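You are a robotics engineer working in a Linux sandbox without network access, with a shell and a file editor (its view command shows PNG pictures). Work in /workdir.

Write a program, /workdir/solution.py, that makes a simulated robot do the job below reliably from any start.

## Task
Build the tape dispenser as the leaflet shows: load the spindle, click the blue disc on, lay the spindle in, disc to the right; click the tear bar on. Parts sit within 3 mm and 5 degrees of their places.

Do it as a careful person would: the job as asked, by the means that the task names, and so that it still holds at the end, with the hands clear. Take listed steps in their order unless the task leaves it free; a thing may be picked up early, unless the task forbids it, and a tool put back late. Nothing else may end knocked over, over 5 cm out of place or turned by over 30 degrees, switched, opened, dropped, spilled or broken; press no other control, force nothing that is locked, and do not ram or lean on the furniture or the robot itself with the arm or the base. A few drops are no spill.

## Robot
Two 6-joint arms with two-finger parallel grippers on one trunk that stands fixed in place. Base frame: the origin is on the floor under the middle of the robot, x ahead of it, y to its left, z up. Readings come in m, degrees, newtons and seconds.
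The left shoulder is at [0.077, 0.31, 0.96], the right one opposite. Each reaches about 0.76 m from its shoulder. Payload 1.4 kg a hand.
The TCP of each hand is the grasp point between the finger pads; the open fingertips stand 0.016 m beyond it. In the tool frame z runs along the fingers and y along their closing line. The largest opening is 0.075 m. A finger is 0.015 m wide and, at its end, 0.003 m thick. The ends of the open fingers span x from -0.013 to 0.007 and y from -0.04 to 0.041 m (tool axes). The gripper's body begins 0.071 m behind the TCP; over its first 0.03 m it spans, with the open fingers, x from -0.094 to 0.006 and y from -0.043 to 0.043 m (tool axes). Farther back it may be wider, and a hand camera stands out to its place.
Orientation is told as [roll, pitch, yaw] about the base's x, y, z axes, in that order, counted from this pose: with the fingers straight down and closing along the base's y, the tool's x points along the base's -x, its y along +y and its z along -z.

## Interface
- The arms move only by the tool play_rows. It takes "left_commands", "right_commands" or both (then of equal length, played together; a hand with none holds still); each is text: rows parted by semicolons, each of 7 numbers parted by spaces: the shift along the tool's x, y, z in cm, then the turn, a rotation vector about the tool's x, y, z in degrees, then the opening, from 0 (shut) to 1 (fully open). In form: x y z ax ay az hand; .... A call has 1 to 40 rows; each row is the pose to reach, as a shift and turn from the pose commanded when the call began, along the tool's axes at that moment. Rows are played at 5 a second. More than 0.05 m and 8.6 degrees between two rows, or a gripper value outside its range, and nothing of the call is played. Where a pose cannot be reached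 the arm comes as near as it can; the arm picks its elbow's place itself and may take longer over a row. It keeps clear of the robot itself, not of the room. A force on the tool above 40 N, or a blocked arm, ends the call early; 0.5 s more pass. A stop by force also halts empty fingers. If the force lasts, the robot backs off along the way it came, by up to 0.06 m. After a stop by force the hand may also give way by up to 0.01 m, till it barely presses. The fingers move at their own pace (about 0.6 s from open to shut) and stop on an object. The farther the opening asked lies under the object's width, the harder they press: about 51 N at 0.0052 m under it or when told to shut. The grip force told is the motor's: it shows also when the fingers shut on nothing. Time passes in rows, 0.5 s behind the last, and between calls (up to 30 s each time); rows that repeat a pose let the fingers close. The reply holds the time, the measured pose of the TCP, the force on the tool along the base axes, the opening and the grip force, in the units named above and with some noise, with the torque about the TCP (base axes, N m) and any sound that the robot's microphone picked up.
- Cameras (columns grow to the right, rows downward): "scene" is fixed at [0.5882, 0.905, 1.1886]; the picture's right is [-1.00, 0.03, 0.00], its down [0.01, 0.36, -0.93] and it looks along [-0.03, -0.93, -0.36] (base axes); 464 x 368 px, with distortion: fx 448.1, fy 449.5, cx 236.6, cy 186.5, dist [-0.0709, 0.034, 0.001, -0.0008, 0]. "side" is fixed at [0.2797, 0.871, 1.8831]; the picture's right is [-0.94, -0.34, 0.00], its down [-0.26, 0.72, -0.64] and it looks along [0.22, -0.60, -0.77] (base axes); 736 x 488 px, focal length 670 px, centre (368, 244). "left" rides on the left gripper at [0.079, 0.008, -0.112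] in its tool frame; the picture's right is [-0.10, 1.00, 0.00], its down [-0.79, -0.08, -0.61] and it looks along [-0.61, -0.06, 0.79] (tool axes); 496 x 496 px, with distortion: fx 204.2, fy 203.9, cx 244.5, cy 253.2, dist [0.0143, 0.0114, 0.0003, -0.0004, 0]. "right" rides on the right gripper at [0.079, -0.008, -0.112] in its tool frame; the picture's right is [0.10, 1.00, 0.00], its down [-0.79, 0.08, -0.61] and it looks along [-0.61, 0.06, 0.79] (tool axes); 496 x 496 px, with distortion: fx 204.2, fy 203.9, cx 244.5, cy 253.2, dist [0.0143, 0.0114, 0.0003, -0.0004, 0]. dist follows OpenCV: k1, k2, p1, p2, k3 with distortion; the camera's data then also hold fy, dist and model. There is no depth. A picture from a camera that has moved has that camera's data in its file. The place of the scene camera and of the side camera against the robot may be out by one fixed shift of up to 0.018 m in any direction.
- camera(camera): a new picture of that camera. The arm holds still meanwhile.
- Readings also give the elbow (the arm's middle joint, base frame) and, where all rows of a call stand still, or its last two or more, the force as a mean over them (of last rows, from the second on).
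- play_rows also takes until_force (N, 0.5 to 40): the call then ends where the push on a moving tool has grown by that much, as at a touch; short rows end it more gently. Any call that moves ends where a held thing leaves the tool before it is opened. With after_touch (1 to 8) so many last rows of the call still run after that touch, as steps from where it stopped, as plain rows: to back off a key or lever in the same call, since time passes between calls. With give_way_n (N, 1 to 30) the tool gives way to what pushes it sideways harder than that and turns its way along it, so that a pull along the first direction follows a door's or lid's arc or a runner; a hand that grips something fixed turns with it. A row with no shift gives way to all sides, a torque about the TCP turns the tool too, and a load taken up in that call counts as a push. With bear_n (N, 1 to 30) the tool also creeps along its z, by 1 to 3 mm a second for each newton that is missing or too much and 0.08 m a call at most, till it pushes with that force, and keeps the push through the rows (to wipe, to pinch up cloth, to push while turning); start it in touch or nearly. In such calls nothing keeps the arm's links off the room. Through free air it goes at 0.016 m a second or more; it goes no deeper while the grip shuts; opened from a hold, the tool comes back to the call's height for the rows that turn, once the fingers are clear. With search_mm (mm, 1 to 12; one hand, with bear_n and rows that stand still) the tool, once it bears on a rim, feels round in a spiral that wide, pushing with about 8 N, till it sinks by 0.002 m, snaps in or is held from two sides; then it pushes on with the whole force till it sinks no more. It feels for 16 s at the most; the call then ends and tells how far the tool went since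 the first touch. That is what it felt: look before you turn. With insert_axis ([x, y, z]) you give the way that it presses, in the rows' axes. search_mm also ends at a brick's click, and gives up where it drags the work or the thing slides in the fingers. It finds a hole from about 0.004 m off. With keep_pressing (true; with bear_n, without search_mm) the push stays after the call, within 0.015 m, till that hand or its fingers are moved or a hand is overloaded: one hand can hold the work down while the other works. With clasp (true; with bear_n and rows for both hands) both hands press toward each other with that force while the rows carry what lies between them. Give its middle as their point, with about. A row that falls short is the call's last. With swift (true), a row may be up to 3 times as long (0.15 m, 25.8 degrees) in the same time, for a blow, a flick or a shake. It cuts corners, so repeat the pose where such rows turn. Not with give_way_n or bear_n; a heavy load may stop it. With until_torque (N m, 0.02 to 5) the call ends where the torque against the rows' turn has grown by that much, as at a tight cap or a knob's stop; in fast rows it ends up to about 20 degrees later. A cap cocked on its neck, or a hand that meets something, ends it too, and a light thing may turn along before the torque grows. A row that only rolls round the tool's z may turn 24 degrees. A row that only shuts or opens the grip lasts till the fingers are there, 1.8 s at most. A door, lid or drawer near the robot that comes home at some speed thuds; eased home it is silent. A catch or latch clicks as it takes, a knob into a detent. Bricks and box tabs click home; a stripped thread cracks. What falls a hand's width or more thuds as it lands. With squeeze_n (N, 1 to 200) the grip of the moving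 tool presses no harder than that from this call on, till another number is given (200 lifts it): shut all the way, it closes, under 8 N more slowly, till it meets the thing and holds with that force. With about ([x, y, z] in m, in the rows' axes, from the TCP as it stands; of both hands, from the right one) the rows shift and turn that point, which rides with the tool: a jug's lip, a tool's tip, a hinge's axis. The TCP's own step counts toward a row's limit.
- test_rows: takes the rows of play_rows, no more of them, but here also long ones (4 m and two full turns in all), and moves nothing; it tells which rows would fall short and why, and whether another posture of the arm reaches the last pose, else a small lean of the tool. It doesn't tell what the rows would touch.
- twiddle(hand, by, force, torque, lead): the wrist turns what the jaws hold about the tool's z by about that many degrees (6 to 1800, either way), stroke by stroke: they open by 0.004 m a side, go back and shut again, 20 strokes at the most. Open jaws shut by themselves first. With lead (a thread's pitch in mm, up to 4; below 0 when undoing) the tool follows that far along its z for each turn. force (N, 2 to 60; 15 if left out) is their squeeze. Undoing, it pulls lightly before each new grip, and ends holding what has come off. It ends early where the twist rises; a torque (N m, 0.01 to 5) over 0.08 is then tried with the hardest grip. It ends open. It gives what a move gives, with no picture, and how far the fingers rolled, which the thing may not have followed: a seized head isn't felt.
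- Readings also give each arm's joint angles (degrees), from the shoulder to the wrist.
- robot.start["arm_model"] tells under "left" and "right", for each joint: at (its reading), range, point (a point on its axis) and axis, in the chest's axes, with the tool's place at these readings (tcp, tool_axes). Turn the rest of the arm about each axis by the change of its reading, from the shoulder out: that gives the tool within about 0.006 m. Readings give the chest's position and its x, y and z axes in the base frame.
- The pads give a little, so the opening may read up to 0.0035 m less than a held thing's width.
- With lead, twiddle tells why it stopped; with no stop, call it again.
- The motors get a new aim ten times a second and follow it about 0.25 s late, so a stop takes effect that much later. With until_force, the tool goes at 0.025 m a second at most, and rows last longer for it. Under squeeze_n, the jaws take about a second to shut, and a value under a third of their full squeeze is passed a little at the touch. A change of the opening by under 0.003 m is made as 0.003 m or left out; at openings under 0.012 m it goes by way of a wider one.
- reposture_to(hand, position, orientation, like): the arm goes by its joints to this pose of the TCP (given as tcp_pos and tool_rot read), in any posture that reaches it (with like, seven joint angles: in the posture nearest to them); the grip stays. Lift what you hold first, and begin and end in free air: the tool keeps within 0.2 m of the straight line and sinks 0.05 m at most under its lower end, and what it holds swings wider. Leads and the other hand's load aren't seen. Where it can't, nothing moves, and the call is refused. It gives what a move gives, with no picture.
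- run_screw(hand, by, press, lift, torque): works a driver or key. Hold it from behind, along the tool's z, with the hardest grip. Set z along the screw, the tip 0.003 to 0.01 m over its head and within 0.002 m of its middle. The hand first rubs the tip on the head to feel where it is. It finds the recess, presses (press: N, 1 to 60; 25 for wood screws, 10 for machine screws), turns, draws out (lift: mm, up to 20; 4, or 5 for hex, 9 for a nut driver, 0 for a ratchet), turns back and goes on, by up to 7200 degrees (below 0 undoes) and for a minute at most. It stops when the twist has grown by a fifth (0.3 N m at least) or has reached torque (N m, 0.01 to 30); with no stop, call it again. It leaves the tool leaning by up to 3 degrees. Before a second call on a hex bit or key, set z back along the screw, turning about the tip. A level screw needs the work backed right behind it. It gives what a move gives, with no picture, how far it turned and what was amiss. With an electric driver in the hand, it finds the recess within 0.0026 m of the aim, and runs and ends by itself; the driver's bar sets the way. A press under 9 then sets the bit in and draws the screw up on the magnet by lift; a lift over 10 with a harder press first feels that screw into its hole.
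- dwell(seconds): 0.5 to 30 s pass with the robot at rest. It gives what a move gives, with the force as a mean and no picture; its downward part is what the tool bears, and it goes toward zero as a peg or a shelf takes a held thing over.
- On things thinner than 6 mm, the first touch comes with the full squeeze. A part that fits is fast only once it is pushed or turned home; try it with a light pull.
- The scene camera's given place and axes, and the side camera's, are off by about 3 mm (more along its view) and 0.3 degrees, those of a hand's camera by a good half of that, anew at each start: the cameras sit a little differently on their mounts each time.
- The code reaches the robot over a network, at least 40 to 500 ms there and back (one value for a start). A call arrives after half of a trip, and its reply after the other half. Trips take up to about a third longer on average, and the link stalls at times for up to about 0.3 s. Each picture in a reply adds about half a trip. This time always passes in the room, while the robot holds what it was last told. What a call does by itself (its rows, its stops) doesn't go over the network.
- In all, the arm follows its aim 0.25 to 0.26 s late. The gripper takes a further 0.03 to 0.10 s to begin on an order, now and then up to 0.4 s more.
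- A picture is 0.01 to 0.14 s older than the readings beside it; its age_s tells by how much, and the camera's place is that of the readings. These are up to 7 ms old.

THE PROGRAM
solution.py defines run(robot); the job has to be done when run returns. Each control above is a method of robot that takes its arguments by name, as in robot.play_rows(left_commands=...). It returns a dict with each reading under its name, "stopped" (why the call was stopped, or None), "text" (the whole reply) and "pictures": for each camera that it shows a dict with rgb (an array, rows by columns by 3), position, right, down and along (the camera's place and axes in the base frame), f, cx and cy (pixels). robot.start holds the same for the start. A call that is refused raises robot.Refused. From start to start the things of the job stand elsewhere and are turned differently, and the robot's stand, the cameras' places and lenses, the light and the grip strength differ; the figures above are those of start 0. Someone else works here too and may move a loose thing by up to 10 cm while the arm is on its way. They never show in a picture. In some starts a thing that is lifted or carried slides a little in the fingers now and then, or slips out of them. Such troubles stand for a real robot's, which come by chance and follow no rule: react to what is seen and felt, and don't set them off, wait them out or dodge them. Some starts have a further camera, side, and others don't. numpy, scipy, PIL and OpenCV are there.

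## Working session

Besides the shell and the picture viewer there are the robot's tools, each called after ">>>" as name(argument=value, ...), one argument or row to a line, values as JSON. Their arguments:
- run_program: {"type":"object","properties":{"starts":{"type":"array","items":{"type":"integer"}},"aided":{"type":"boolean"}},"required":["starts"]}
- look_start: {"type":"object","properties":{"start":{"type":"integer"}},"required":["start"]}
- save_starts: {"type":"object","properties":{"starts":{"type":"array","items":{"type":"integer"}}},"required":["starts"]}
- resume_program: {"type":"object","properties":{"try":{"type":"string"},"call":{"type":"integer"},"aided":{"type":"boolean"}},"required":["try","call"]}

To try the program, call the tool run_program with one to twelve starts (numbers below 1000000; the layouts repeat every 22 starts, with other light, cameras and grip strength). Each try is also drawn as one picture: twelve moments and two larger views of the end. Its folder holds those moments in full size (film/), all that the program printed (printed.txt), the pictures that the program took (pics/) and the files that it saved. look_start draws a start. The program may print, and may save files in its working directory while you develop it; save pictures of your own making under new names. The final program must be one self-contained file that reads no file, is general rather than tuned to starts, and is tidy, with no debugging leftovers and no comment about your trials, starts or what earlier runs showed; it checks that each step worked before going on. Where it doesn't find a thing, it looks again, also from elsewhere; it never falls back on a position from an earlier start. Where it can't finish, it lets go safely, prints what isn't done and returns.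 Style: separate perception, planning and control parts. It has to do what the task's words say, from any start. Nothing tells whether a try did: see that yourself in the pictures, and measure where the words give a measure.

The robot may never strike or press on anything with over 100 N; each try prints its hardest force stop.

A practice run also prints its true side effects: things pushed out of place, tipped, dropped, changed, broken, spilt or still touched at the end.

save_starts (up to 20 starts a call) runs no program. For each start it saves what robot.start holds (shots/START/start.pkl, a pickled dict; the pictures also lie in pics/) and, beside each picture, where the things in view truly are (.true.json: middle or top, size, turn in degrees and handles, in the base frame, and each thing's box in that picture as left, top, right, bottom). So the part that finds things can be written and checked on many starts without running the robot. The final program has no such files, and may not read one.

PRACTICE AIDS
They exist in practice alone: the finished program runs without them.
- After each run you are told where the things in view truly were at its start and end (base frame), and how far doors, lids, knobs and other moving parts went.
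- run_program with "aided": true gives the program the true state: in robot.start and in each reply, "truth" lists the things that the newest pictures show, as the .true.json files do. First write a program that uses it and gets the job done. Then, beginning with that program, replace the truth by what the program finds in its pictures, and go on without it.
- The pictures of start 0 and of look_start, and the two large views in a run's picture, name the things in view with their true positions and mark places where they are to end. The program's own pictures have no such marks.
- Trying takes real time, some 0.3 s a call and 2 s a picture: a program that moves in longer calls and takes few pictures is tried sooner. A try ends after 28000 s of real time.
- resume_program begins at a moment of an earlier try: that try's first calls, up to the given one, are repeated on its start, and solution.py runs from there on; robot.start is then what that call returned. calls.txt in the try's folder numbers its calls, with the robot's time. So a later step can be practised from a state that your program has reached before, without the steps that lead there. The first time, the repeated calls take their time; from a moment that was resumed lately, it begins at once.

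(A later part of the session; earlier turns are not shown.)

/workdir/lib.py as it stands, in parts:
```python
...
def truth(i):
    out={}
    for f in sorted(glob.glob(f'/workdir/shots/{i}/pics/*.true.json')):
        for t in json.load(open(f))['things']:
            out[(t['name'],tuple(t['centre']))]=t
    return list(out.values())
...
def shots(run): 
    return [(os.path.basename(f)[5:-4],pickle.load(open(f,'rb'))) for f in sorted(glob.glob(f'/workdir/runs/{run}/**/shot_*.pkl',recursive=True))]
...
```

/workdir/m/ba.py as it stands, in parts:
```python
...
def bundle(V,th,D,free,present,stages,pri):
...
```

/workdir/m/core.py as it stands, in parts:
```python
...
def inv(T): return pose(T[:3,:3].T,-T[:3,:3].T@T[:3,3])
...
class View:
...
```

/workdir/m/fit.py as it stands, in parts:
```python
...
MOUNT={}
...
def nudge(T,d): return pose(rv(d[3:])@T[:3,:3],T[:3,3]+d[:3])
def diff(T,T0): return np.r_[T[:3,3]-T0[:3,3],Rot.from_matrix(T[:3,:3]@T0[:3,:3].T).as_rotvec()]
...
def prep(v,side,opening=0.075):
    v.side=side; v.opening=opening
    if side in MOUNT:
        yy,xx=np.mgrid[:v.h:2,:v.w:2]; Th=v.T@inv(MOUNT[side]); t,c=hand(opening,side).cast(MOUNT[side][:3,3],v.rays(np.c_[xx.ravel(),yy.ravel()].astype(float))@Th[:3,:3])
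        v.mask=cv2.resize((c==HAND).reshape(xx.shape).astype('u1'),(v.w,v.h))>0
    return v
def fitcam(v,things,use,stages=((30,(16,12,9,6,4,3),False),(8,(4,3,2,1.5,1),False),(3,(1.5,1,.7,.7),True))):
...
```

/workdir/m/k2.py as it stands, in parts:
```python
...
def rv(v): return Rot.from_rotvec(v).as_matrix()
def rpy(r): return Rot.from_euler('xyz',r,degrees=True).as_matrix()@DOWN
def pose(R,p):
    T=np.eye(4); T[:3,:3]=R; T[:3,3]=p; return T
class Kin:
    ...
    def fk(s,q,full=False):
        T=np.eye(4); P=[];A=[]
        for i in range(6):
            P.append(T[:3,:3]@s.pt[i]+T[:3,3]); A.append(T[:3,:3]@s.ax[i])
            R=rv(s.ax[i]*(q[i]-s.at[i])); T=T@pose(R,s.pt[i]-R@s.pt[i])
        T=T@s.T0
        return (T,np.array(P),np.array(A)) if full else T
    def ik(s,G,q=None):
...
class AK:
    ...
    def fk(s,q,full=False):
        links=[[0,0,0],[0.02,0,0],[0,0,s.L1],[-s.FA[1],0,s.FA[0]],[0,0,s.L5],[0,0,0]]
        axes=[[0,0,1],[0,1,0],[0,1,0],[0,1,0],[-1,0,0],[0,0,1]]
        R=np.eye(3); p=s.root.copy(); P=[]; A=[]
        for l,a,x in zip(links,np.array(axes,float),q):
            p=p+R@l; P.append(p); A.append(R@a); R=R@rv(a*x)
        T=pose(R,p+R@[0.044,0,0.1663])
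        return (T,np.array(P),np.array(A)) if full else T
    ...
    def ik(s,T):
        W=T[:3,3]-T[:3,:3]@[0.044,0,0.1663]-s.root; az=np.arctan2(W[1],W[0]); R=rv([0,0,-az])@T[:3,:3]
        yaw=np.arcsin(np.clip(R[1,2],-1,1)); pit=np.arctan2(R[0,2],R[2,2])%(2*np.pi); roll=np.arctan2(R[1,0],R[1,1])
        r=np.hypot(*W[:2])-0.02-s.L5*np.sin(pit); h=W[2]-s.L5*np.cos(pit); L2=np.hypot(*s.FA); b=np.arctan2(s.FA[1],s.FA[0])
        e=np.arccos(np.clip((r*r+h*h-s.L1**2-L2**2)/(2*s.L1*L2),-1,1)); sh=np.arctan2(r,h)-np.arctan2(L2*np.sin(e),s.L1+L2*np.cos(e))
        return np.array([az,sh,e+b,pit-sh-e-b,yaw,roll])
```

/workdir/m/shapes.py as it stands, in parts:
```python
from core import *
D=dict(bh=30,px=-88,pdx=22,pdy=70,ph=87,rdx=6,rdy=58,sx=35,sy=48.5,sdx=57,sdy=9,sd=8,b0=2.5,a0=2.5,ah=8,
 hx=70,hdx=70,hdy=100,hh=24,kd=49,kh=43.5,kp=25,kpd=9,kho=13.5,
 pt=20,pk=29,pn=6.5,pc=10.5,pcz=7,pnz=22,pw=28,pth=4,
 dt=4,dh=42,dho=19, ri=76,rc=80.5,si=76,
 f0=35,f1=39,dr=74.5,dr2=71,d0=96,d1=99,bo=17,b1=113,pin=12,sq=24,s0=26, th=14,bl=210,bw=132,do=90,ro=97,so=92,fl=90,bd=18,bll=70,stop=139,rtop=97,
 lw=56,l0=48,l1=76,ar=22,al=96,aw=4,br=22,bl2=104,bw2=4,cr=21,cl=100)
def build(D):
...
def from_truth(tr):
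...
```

```bash
cd /workdir/m; cat > id2.py <<'E'
import sys; sys.path.insert(0,'..')
from k2 import *; from lib import *
from fit import MOUNT, View, inv, diff
np.set_printoptions(precision=2,suppress=True,linewidth=200,floatmode='fixed',sign=' ')
L=pickle.load(open(f'../runs/006_start3/log.pkl','rb')); k=AK(st(3),'right'); t0=0; S=shots('006_start3')
for m,(s,qc,rep,n) in enumerate(L[:46]):
    T=pose(rpy(rep[s+'_tool_rot']),rep[s+'_tcp_pos']); q=k.ik(T)
    if m>=31: print(np.degrees(qc)[1:4],rep['right_joint angles'],rep['right_tcp_pos'],rep['right_tool_rot'],rep['left_tcp_pos'],rep['left_tool_rot'],rep['left_joint angles'][1:5],rep['left_contact_force'])
for side in ('right','left'):
  M=[]
  for s,qc,rep,n in L:
    if n is not None and s==side:
        T=pose(rpy(rep[s+'_tool_rot']),rep[s+'_tcp_pos']); M.append(diff(inv(T)@View(pic(S[n])).T,MOUNT[s])*([1000]*3+[57.3]*3))
  print(np.mean(M,0),np.std(M,0))
print(S[3][1]['text'])
E
python3 id2.py
```

```text
[ 17.59  88.73  61.71] [23.9, 17.3, 0.0, 88.8, 61.7, 91.0, 3.9] [0.3876, -0.1549, 0.9577] [-0.2, -12.2, 19.9] [0.2977, 0.1507, 0.9832] [-0.7, -0.3, -0.5] [9.7, 0.0, 93.2, 76.5] [0.2, 0.2, -0.2]
[ 17.59  85.73  61.71] [24.0, 17.6, 0.0, 85.5, 61.7, 91.1, 3.9] [0.4004, -0.149, 0.9709] [0.0, -15.2, 19.9] [0.2977, 0.1507, 0.9832] [-0.7, -0.3, -0.5] [9.7, 0.0, 93.2, 76.5] [0.8, -0.8, 0.1]
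[ 17.59  82.73  61.71] [24.0, 17.7, 0.0, 82.7, 61.7, 91.1, 3.9] [0.4115, -0.1442, 0.984] [0.1, -17.9, 19.8] [0.2977, 0.1507, 0.9832] [-0.7, -0.3, -0.5] [9.7, 0.0, 93.2, 76.5] [0.2, -0.4, -0.2]
[ 17.59  85.73  61.71] [23.8, 17.8, 0.0, 85.1, 61.7, 91.0, 3.9] [0.4024, -0.1491, 0.9718] [0.1, -15.4, 19.7] [0.2977, 0.1507, 0.9832] [-0.7, -0.3, -0.5] [9.7, 0.0, 93.2, 76.5] [1.0, 0.2, 0.6]
[ 17.59  85.83  61.71] [23.8, 17.8, 0.0, 85.1, 61.7, 91.0, 3.9] [0.4023, -0.1492, 0.9717] [0.1, -15.4, 19.7] [0.2977, 0.1507, 0.9832] [-0.7, -0.3, -0.5] [9.7, 0.0, 93.2, 76.5] [0.0, 0.0, 0.1]
[ 17.59  85.93  61.71] [23.7, 17.8, 0.0, 85.5, 61.7, 91.0, 3.9] [0.4011, -0.1502, 0.97] [0.0, -15.0, 19.7] [0.2977, 0.1507, 0.9832] [-0.7, -0.3, -0.5] [9.7, 0.0, 93.2, 76.5] [-0.8, -0.1, 0.6]
[ 17.59  86.13  61.71] [23.8, 17.8, 0.0, 85.8, 61.8, 91.1, 3.9] [0.3993, -0.1502, 0.9684] [0.0, -14.7, 19.8] [0.2977, 0.1507, 0.9832] [-0.7, -0.3, -0.5] [9.7, 0.0, 93.2, 76.5] [-0.7, 0.2, -1.1]
[ 17.59  85.93  61.71] [23.9, 17.9, 0.0, 85.4, 61.8, 91.1, 3.9] [0.4014, -0.1493, 0.9699] [0.0, -15.0, 19.8] [0.2977, 0.1507, 0.9832] [-0.7, -0.3, -0.5] [9.7, 0.0, 93.2, 76.5] [0.6, 0.4, -0.1]
[ 17.59  85.73  61.71] [23.8, 17.8, 0.0, 85.4, 61.8, 91.1, 3.9] [0.4014, -0.1495, 0.9701] [0.0, -15.1, 19.8] [0.2977, 0.1507, 0.9832] [-0.7, -0.3, -0.5] [9.7, 0.0, 93.2, 76.5] [-1.1, 0.9, -0.1]
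[ 17.59  85.43  61.71] [23.8, 17.8, 0.0, 84.8, 61.8, 91.1, 3.9] [0.4033, -0.1484, 0.9731] [0.0, -15.6, 19.8] [0.2977, 0.1507, 0.9832] [-0.7, -0.3, -0.5] [9.7, 0.0, 93.2, 76.5] [0.3, -0.8, -0.4]
[ 17.59  85.13  61.71] [23.8, 17.8, 0.0, 84.7, 61.8, 91.1, 3.9] [0.4036, -0.1483, 0.9734] [0.0, -15.7, 19.8] [0.2977, 0.1507, 0.9832] [-0.7, -0.3, -0.5] [9.7, 0.0, 93.2, 76.5] [0.3, -0.4, -0.7]
[ 17.59  84.73  61.71] [23.8, 17.8, 0.0, 84.5, 61.8, 91.1, 3.9] [0.4043, -0.1481, 0.9748] [0.0, -15.9, 19.8] [0.2977, 0.1507, 0.9832] [-0.7, -0.3, -0.5] [9.7, 0.0, 93.2, 76.5] [1.4, 0.2, -0.3]
[ 17.59  84.23  61.71] [23.8, 17.8, 0.0, 83.9, 61.8, 91.1, 3.9] [0.407, -0.1474, 0.9775] [0.1, -16.5, 19.7] [0.2977, 0.1507, 0.9832] [-0.7, -0.3, -0.5] [9.7, 0.0, 93.2, 76.5] [-0.1, -0.3, 0.3]
[ 17.59  83.73  61.71] [23.7, 17.8, 0.0, 83.8, 61.8, 91.1, 3.9] [0.4073, -0.1473, 0.9783] [0.1, -16.7, 19.7] [0.2977, 0.1507, 0.9832] [-0.7, -0.3, -0.5] [9.7, 0.0, 93.2, 76.5] [0.0, 0.0, -0.5]
[ 17.59  83.23  61.71] [23.7, 17.8, 0.0, 83.0, 61.8, 91.1, 3.8] [0.4104, -0.1462, 0.9824] [0.1, -17.5, 19.7] [0.2977, 0.1507, 0.9832] [-0.7, -0.3, -0.5] [9.7, 0.0, 93.2, 76.5] [-1.1, 0.1, 0.1]
[ 0.68  0.01 -0.34  0.02 -0.05  0.00] [ 0.22  0.21  0.23  0.05  0.06  0.06]
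[ 0.39 -0.64  0.01  0.06 -0.06 -0.03] [ 0.25  0.23  0.16  0.04  0.04  0.07]
taken
```

```bash
cd /workdir/m; python3 - <<'E'
import re
s=open('shapes.py').read()
s=s.replace("ph=87,rdx=6,rdy=58,sx=35,sy=48.5,sdx=57,sdy=9,sd=8,b0=2.5,a0=2.5","ph=88,rdx=5.6,rdy=57.4,sx=35,sy=48.5,sdx=57.4,sdy=8.8,sd=8,b0=2,a0=1.5").replace("hx=70,","hx=70.4,").replace("kd=49,kh=43.5,kp=25,","kd=49.4,kh=43.7,kp=25.3,").replace("pk=29,","pk=38,").replace("pnz=22,","pnz=22.8,").replace("pt=20,","pt=20.3,")
s=s.replace("f0=35,f1=39,dr=74.5,dr2=71,d0=96,d1=99,bo=17,b1=113","f0=35.5,f1=38.5,dr=73.5,dr2=69.6,d0=96,d1=99.8,bo=17.4,b1=114").replace("th=14,","th=15,").replace("lw=56,l0=48,l1=76,ar=22,al=96,aw=4,br=22,bl2=104,bw2=4,cr=21,cl=100","lw=60,l0=45,l1=75.5,ar=24.2,al=92,aw=5,br=24.2,bl2=101,bw2=5,cr=24.2,cl=100")
open('shapes.py','w').write(s)
E
cat > id3.py <<'E'
from ba import *
i=int(sys.argv[1]); run='006_start%d'%i
th=from_truth(truth(i)); th=[t for t in th if t[0]!='bar']
for t in th:
    if t[0] in('red','yellow') and abs(t[1][2,3]-0.778)>0.001: t[1][:3,:3]=rv(np.radians([-12,0,0]))
S=build(D); things=[(S[n],T) for n,T in th]; V=[]
for s in shots(run):
    v=prep(View(pic(s),s[0]),s[0][4:]); v.q=fitcam(v,things,[k for k,t in enumerate(th) if t[0] not in('red','yellow')]); V.append(v)
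bundle(V,th,D,[],lambda v,n:True,((4,(2,1.5,1,1)),(2,(1,.7,.6,.6))),pri)
pickle.dump((th,[(v.name,v.T,v.T0,v.q) for v in V]),open('id3_%d.pkl'%i,'wb'))
E
export OMP_NUM_THREADS=1; python3 id3.py 3 >o1 & python3 id3.py 5 > o2; wait; head -2 o1 o2
cat > id4.py <<'E'
from fit import *
from k2 import AK
from scipy.optimize import least_squares
np.set_printoptions(precision=2,suppress=True,linewidth=200,floatmode='fixed',sign=' ')
U=np.array([1000]*3+[57.3]*3)
def grav(k,q):
    T,P,A=k.fk(q,True); C=[(1,(P[1]+P[2])/2,1.5),(2,(P[2]+P[3])/2,1.0),(3,P[4],0.45),(5,T[:3,3]-T[:3,:3]@[0.044,0,0.1],1.0)]
    return np.array([sum(A[j]@np.cross(c-P[j],[0,0,-9.8*m]) for l,c,m in C if l>=j) for j in range(6)])
for i in (3,5):
    th,V=pickle.load(open('id3_%d.pkl'%i,'rb')); L=pickle.load(open(f'../runs/006_start{i}/log.pkl','rb'))
    for side in ('right','left'):
        k=AK(st(i),side); dat=[]
        for m,(s,qc,rep,n) in enumerate(L):
            if s==side and n is not None:
                nm,T,T0,q=V[n]; qr=k.ik(T0@inv(MOUNT[s])); dat.append((qr,T,q[0],np.sign(np.round(qc-L[m-1][1],4)),np.degrees(qc-qr)))
        print(i,side)
        for qr,T,q,sg,e in dat[:19:1 if (i,side)==(3,'right') else 100]: print('  %.2f'%q,np.degrees(k.ik(T@inv(MOUNT[side]))-qr),sg.astype(int))
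        for qr,T,q,sg,e in dat[19:] if i==3 else []: print('  %.2f'%q,np.degrees(k.ik(T@inv(MOUNT[side]))-qr),sg.astype(int),grav(k,qr)[1:5])
        dat=[d for d in dat if d[2]>0.6]; dat=dat[:1]+dat[19:]
        for mode in ('off','off+grav'):
            def res(x):
                r=[diff(k.fk(qr+np.radians(x[:6]+(x[12:18]*grav(k,qr) if mode!='off' else 0))),T@inv(nudge(MOUNT[side],x[6:12]/U)))*U*[1,1,1,5,5,5] for qr,T,*_ in dat]
                return np.r_[np.ravel(r),x[:6]/3,x[6:9]/2,x[9:12]/.2,x[12:]/1]
            f=least_squares(res,np.zeros(18)); print(mode,f.x,'rms',f.fun[:6*len(dat)].reshape(-1,6).std(0)/[1,1,1,5,5,5])
E
python3 id4.py
```

```text
==> o1 <==
4 inl 0.79 rms 0.377
2 inl 0.75 rms 0.303

==> o2 <==
4 inl 0.78 rms 0.396
2 inl 0.73 rms 0.321
3 right
  0.78 [-0.42  3.09 -4.33  4.89 -0.34  0.57] [ 1  1 -1  1 -1 -1]
  0.78 [-0.45  3.14 -4.41  4.96 -0.33  0.56] [-1  0  0  0  0  0]
  0.78 [-0.66  3.19 -4.37  4.92 -0.30  0.51] [ 1  0  0  0  0  0]
  0.77 [-0.61  3.26 -4.41  4.90 -0.38  0.57] [ 0 -1  0  0  0  0]
  0.78 [-0.75  3.04 -4.31  4.88 -0.26  0.47] [ 0  1  0  0  0  0]
  0.78 [-0.73  3.08 -4.36  4.90 -0.26  0.46] [ 0  0 -1  0  0  0]
  0.77 [-0.51  3.15 -4.45  4.92 -0.33  0.50] [ 0  0  1  0  0  0]
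  0.78 [-0.51  3.17 -4.43  4.98 -0.33  0.52] [ 0  0  0 -1  0  0]
  0.78 [-0.46  3.12 -4.36  4.88 -0.31  0.55] [ 0  0  0  1  0  0]
  0.78 [-0.70  3.18 -4.45  4.94 -0.17  0.48] [ 0  0  0  0 -1  0]
  0.78 [-0.59  3.13 -4.42  4.93 -0.35  0.52] [ 0  0  0  0  1  0]
  0.77 [-0.51  3.18 -4.38  4.90 -0.34  0.55] [ 0  0  0  0  0 -1]
  0.78 [-0.46  3.15 -4.38  4.89 -0.36  0.46] [ 0  0  0  0  0  1]
  0.71 [-0.68  3.18 -2.71  2.62  0.13 -0.00] [-1 -1  1 -1 -1  1]
  0.76 [-0.66  3.18 -2.98  3.46  0.16  0.49] [-1  1  1 -1  1 -1]
  0.76 [-0.67  4.29 -7.01  6.68 -0.59  0.47] [ 1  1 -1  1  1  1]
  0.79 [-0.76  2.21 -2.65  4.06  0.02  0.54] [ 1 -1  1 -1 -1 -1]
  0.74 [-0.56  3.12 -3.00  3.13  0.13  0.34] [-1 -1  1  1 -1  1]
  0.77 [-1.34  2.56 -3.19  4.02 -0.23 -0.16] [ 1  1 -1  1  1 -1]
  0.74 [ 0.18  2.97 -3.37  4.08 -0.31  1.29] [-1 -1  1 -1  1  1] [ 6.41  5.71  0.91  0.00]
  0.75 [-0.31  3.49 -5.10  5.37 -0.18  0.84] [ 1  1 -1  1 -1  1] [ 8.34  5.57  0.75  0.07]
  0.75 [ 0.33  3.29 -4.82  5.00 -0.31  1.38] [-1  1  1  1  1 -1] [ 7.99  5.10  0.28 -0.11]
  0.77 [-0.57  4.85 -8.56  7.55 -0.28  0.37] [ 1  1 -1  1 -1  1] [10.80  5.30  0.56 -0.08]
  0.76 [-1.07  3.03 -4.48  4.70 -0.50 -0.19] [ 1 -1  1  1 -1  1] [ 9.23  4.92  0.10  0.24]
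  0.00 [ 0.00  0.00  0.00  0.00  0.00  0.00] [-1 -1  1 -1  1 -1] [ 9.12  5.85  1.08  0.16]
  0.78 [-0.87  3.86 -6.11  6.25 -0.76  0.00] [ 1  1 -1  1  1  1] [ 8.62  4.97  0.17 -0.17]
  0.72 [-0.46  4.09 -6.52  6.00 -0.35  0.57] [-1  1 -1 -1 -1  1] [ 9.14  4.90  0.08  0.18]
off [-0.35  2.22 -2.82  4.26 -0.32  0.70 -4.77  1.09 -1.07  0.03 -0.01 -0.02  0.00  0.00  0.00  0.00  0.00  0.00] rms [ 1.12  2.94  2.07  0.22  0.10  0.05]
off+grav [-0.39  3.15 -5.91  4.56 -0.31  0.66 -4.36  1.30 -0.82  0.02 -0.03 -0.02  0.00 -0.09  0.54 -0.40  0.04  0.00] rms [ 1.09  2.99  1.07  0.24  0.16  0.05]
3 left
  0.76 [ 0.38  0.01 -1.02  1.93 -0.26  1.53] [-1 -1  1 -1  1 -1]
  0.75 [ 1.08  0.42 -1.11  2.28 -0.52  2.00] [ 1 -1 -1  1 -1  1] [ 9.74  5.89  1.07  0.23]
  0.79 [ 0.53  0.74 -2.39  2.51 -0.35  1.43] [ 1  1 -1  1  1 -1] [ 10.68   5.20   0.62   0.10]
  0.74 [ 0.44 -0.05 -0.89  1.90 -0.48  1.53] [-1 -1  1 -1  1 -1] [ 2.28  5.66  0.84 -0.10]
  0.77 [ 0.54 -0.13 -0.74  1.78 -0.06  1.39] [-1  1 -1  1 -1  1] [ 9.36  5.62  0.81 -0.02]
  0.76 [ 0.39  0.11 -0.84  1.99 -0.24  1.63] [-1 -1  1  1  1 -1] [ 6.60  5.46  0.64 -0.17]
  0.75 [-0.13 -0.11 -0.33  1.75  0.01  1.34] [ 1  1 -1 -1  1 -1] [ 8.51  5.61  0.80 -0.20]
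  0.78 [ 0.18  0.13 -1.04  2.06 -0.11  1.27] [ 1 -1  1  1 -1  1] [ 8.13  5.46  0.64 -0.13]
  0.77 [ 0.72 -0.11 -0.69  1.86 -0.56  1.84] [-1 -1  1 -1 -1  1] [ 4.62  5.77  0.97  0.02]
off [ 0.39  0.29 -0.57  1.26 -0.40  1.53  0.42  0.50 -3.15 -0.15  0.00 -0.00  0.00  0.00  0.00  0.00  0.00  0.00] rms [ 0.88  0.79  0.93  0.15  0.09  0.18]
off+grav [ 0.34  0.59 -2.62  1.47 -0.36  1.49  0.73  0.88 -3.11 -0.14 -0.04 -0.01  0.00 -0.02  0.34 -0.15  0.16  0.00] rms [ 0.80  0.73  0.67  0.16  0.08  0.18]
5 right
  0.72 [-0.04  0.82 -1.23  1.31  0.43 -3.54] [ 1 -1 -1  1 -1  1]
off [-0.05  1.17 -1.46  1.09  0.42 -3.65  1.86 -0.31 -1.51  0.07  0.15 -0.01  0.00  0.00  0.00  0.00  0.00  0.00] rms [ 1.10  1.00  0.99  0.29  0.18  0.22]
off+grav [-0.03  1.16 -2.34  1.30  0.27 -3.60  1.76 -0.29  0.34 -0.02  0.04 -0.01 -0.00 -0.01  0.12  0.41  1.25  0.00] rms [ 1.13  1.03  0.87  0.21  0.15  0.18]
5 left
  0.78 [-0.60  0.11 -1.12  1.31  0.95  1.61] [-1  1 -1 -1  1 -1]
off [-0.19 -0.06 -0.15  0.38  0.60  2.01 -0.95 -1.20 -3.29 -0.04 -0.01  0.03  0.00  0.00  0.00  0.00  0.00  0.00] rms [ 0.39  0.63  0.40  0.15  0.06  0.12]
off+grav [-0.18 -0.22 -0.34  0.42  0.60  2.01 -1.00 -1.24 -2.62 -0.06 -0.06  0.03  0.00  0.02  0.02  0.22  0.42  0.00] rms [ 0.34  0.62  0.34  0.15  0.07  0.12]
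```

```bash
cd /workdir; ls; ls m runs v | head -150; wc -l *.py m/*.py
```

```text
akin.py
ex1.py
ex2.py
ex3.py
ex_base.py
kin.py
lib.py
m
pics
runs
shots
solution.py
start0
v
m:
ba.py
ba0.pkl
ba2.py
ba_1.pkl
ba_2.2.pkl
cams0.pkl
core.py
f1.py
fit.py
id1.py
id2.py
id3.py
id3_3.pkl
id3_5.pkl
id4.py
k2.py
o1
o2
shapes.py
v1.py

runs:
003_start1
004_start0
005_start2
006_start3
006_start5

v:
a.png
b.png
   22 akin.py
   28 ex1.py
   27 ex2.py
   22 ex3.py
   24 ex_base.py
   31 kin.py
   29 lib.py
   99 solution.py
   51 m/ba.py
   15 m/ba2.py
  104 m/core.py
   12 m/f1.py
   67 m/fit.py
   19 m/id1.py
   15 m/id2.py
   10 m/id3.py
   24 m/id4.py
   53 m/k2.py
   33 m/shapes.py
    8 m/v1.py
  693 total
```

```bash
cd /workdir; cat lib.py kin.py akin.py ex_base.py ex3.py
```

```text
import pickle, json, glob, os, numpy as np, cv2
from PIL import Image
def st(i): return pickle.load(open(f'/workdir/shots/{i}/start.pkl','rb'))
def truth(i):
    out={}
    for f in sorted(glob.glob(f'/workdir/shots/{i}/pics/*.true.json')):
        for t in json.load(open(f))['things']:
            out[(t['name'],tuple(t['centre']))]=t
    return list(out.values())
def crop(rgb,box,s):
    x0,y0,x1,y1=box
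    return cv2.resize(rgb[y0:y1,x0:x1],None,fx=s,fy=s,interpolation=cv2.INTER_CUBIC)
def save(name,img): Image.fromarray(img).save('/workdir/v/'+name+'.png')
def grid(imgs,n):
    h=max(i.shape[0] for i in imgs); w=max(i.shape[1] for i in imgs)
    rows=(len(imgs)+n-1)//n
    out=np.zeros((rows*h,n*w,3),np.uint8)
    for k,i in enumerate(imgs): out[k//n*h:k//n*h+i.shape[0],k%n*w:k%n*w+i.shape[1]]=i
    return out
def shots(run): 
    return [(os.path.basename(f)[5:-4],pickle.load(open(f,'rb'))) for f in sorted(glob.glob(f'/workdir/runs/{run}/**/shot_*.pkl',recursive=True))]
def pic(s): return list(s[1]['pictures'].values())[0]
def label(img,t):
    img=img.copy(); cv2.putText(img,t,(4,16),cv2.FONT_HERSHEY_SIMPLEX,0.55,(255,255,0),1,cv2.LINE_AA); return img
def proj(p,P):
    R=np.array([p['right'],p['down'],p['along']]); c=(np.atleast_2d(P)-p['position'])@R.T
    K=np.array([[p['f'],0,p['cx']],[0,p.get('fy',p['f']),p['cy']],[0,0,1.]])
    return cv2.projectPoints(c,np.zeros(3),np.zeros(3),K,np.array(p.get('dist',np.zeros(5)),float))[0][:,0]
def T(i,name): return [t for t in truth(i) if t['name']==name]
import numpy as np
from scipy.spatial.transform import Rotation as Rot
DOWN=np.diag([-1.,1.,-1.])
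def rv(v): return Rot.from_rotvec(v).as_matrix()
def rpy(r): return Rot.from_euler('xyz',r,degrees=True).as_matrix()@DOWN
def pose(R,p):
    T=np.eye(4); T[:3,:3]=R; T[:3,3]=p; return T
class Kin:
    def __init__(s,start,side):
        m=start['arm_model'][side]; k=[0,1,3,4,5,6]
        s.at=np.radians(m['at'])[k]; s.lim=np.radians(m['range'])[k]
        s.pt=np.array(m['point'])[k]+start['chest position']; s.ax=np.array(m['axis'])[k]
        s.ax/=np.linalg.norm(s.ax,axis=1)[:,None]
        s.T0=pose(Rot.from_matrix(np.array(m['tool_axes']).T).as_matrix(),np.array(m['tcp'])+start['chest position'])
    def fk(s,q,full=False):
        T=np.eye(4); P=[];A=[]
        for i in range(6):
            P.append(T[:3,:3]@s.pt[i]+T[:3,3]); A.append(T[:3,:3]@s.ax[i])
            R=rv(s.ax[i]*(q[i]-s.at[i])); T=T@pose(R,s.pt[i]-R@s.pt[i])
        T=T@s.T0
        return (T,np.array(P),np.array(A)) if full else T
    def ik(s,G,q=None):
        q=(s.at if q is None else q).copy()
        for it in range(60):
            T,P,A=s.fk(q,True)
            e=np.r_[G[:3,3]-T[:3,3],0.2*Rot.from_matrix(G[:3,:3]@T[:3,:3].T).as_rotvec()]
            if np.linalg.norm(e)<1e-4: break
            J=np.r_[np.cross(A,T[:3,3]-P).T,0.2*A.T]
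            dq=np.linalg.solve(J.T@J+1e-4*np.eye(6),J.T@e)
            q=np.clip(q+dq*min(1,0.4/np.abs(dq).max()),s.lim[:,0],s.lim[:,1])
        return q,np.linalg.norm(e)
class AK:
    L1=0.264; FA=np.array([0.245,0.06]); L5=0.074; TOOL=np.array([0.1663,0,-0.044]); SH=np.array([0.02,0.0])
    LIM=np.radians([[-140,140],[-88,118],[2,175],[-88,88],[-88,88],[-118,118]])
    AX=np.array([[0,0,1],[0,1,0],[0,1,0],[0,1,0],[0,0,1],[1,0,0.]])
    def __init__(s,start,side):
        m=start['arm_model'][side]; s.root=np.array([*m['point'][0][:2],m['point'][1][2]])+start['chest position']
    def fk(s,q,full=False):
        links=[[0,0,0],[0.02,0,0],[0,0,s.L1],[-s.FA[1],0,s.FA[0]],[0,0,s.L5],[0,0,0]]
        axes=[[0,0,1],[0,1,0],[0,1,0],[0,1,0],[-1,0,0],[0,0,1]]
        R=np.eye(3); p=s.root.copy(); P=[]; A=[]
        for l,a,x in zip(links,np.array(axes,float),q):
            p=p+R@l; P.append(p); A.append(R@a); R=R@rv(a*x)
        T=pose(R,p+R@[0.044,0,0.1663])
        return (T,np.array(P),np.array(A)) if full else T
    def jac(s,q):
        T,P,A=s.fk(q,True); return np.r_[np.cross(A,T[:3,3]-P).T,A.T]
    def ik(s,T):
        W=T[:3,3]-T[:3,:3]@[0.044,0,0.1663]-s.root; az=np.arctan2(W[1],W[0]); R=rv([0,0,-az])@T[:3,:3]
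        yaw=np.arcsin(np.clip(R[1,2],-1,1)); pit=np.arctan2(R[0,2],R[2,2])%(2*np.pi); roll=np.arctan2(R[1,0],R[1,1])
        r=np.hypot(*W[:2])-0.02-s.L5*np.sin(pit); h=W[2]-s.L5*np.cos(pit); L2=np.hypot(*s.FA); b=np.arctan2(s.FA[1],s.FA[0])
        e=np.arccos(np.clip((r*r+h*h-s.L1**2-L2**2)/(2*s.L1*L2),-1,1)); sh=np.arctan2(r,h)-np.arctan2(L2*np.sin(e),s.L1+L2*np.cos(e))
        return np.array([az,sh,e+b,pit-sh-e-b,yaw,roll])
import pickle, os
class Arm:
    def __init__(s,robot,side):
        s.r=robot; s.side=side; s.kin=Kin(robot.start,side); s.open=1.0
        s.note(robot.start); s.cmd=s.T.copy()
    def note(s,rep):
        s.rep=rep; s.T=pose(rpy(rep[s.side+'_tool_rot']),rep[s.side+'_tcp_pos'])
        s.q=np.radians(rep[s.side+'_joint angles'])[[0,1,3,4,5,6]]
    def rows(s,G,step=0.04,turn=8,hold=0):
        D=np.linalg.inv(s.cmd)@G; v=np.degrees(Rot.from_matrix(D[:3,:3]).as_rotvec())
        n=int(max(1,np.ceil(np.linalg.norm(D[:3,3])/step),np.ceil(np.linalg.norm(v)/turn)))
        return ';'.join(' '.join('%.4f'%x for x in np.r_[D[:3,3]*100*min(1,k/n),v*min(1,k/n),s.open]) for k in range(1,n+1+hold))
    def go(s,G,step=0.04,turn=8,hold=0,**kw):
        rep=s.r.play_rows(**{s.side+'_commands':s.rows(G,step,turn,hold)},**kw); s.note(rep); s.cmd=G.copy()
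        print(s.side,'t %.1f'%rep['time_s'],'goal',np.round(G[:3,3],3),'err mm',np.round((s.T[:3,3]-G[:3,3])*1000,1),'deg',np.round(np.degrees(Rot.from_matrix(s.T[:3,:3]@G[:3,:3].T).as_rotvec()),1),'F',rep[s.side+'_contact_force'],'op',rep[s.side+'_opening'],rep['stopped'] or '',list(rep.get('pictures',{})))
        return rep
N=[0]
def shot(robot,cam):
    rep=robot.camera(camera=cam)
    pickle.dump(dict(rep),open('shot_%03d_%s.pkl'%(N[0],cam),'wb')); N[0]+=1
    return rep
CAM=np.array([0.079,0,-0.112]); LOOK=np.array([-0.61,0,0.79])
def look_pose(arm,target,dist,ori):
    R=rpy(ori); return pose(R,np.array(target)-R@(CAM+dist*LOOK))
LOG=[]
def run(robot):
    rng=np.random.default_rng(int(robot.start['left_tcp_pos'][0]*1e4))
    for side,sg in (('right',-1),('left',1)):
        a=Arm(robot,side); k=AK(robot.start,side); home=a.cmd.copy()
        def goq(q,pic=False,hold=2,**kw):
            rep=a.go(k.fk(q),hold=hold,**kw); n=None
            if pic: n=N[0]; shot(robot,side)
            LOG.append((side,q.copy(),{x:y for x,y in rep.items() if x not in('truth','text')},n))
        q0=k.ik(pose(rpy([0,-15,-sg*20]),[0.40,sg*0.15,0.97])); goq(q0,True)
        for j in range(6):
            for d in (3,0,-3,0):
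                q=q0.copy(); q[j]+=np.radians(d); goq(q,d==0)
            for d in (0.1,0.2,0.4,0.2,0,-0.3,-0.6,-1,-1.5,-2,-2.5):
                q=q0.copy(); q[j]+=np.radians(d); goq(q)
        n=0
        while n<14:
            G=pose(rpy([rng.uniform(-20,20),rng.uniform(-50,5),-sg*rng.uniform(-40,80)]),[rng.uniform(0.3,0.55),sg*rng.uniform(0.0,0.3),rng.uniform(0.95,1.0)]); q=k.ik(G)
            if np.abs(k.fk(q)-G).max()>1e-6 or (q<k.LIM[:,0]+0.15).any() or (q>k.LIM[:,1]-0.15).any() or q[2]<0.6: continue
            goq(q,True); n+=1
        a.go(home)
    pickle.dump(LOG,open('log.pkl','wb'))
```

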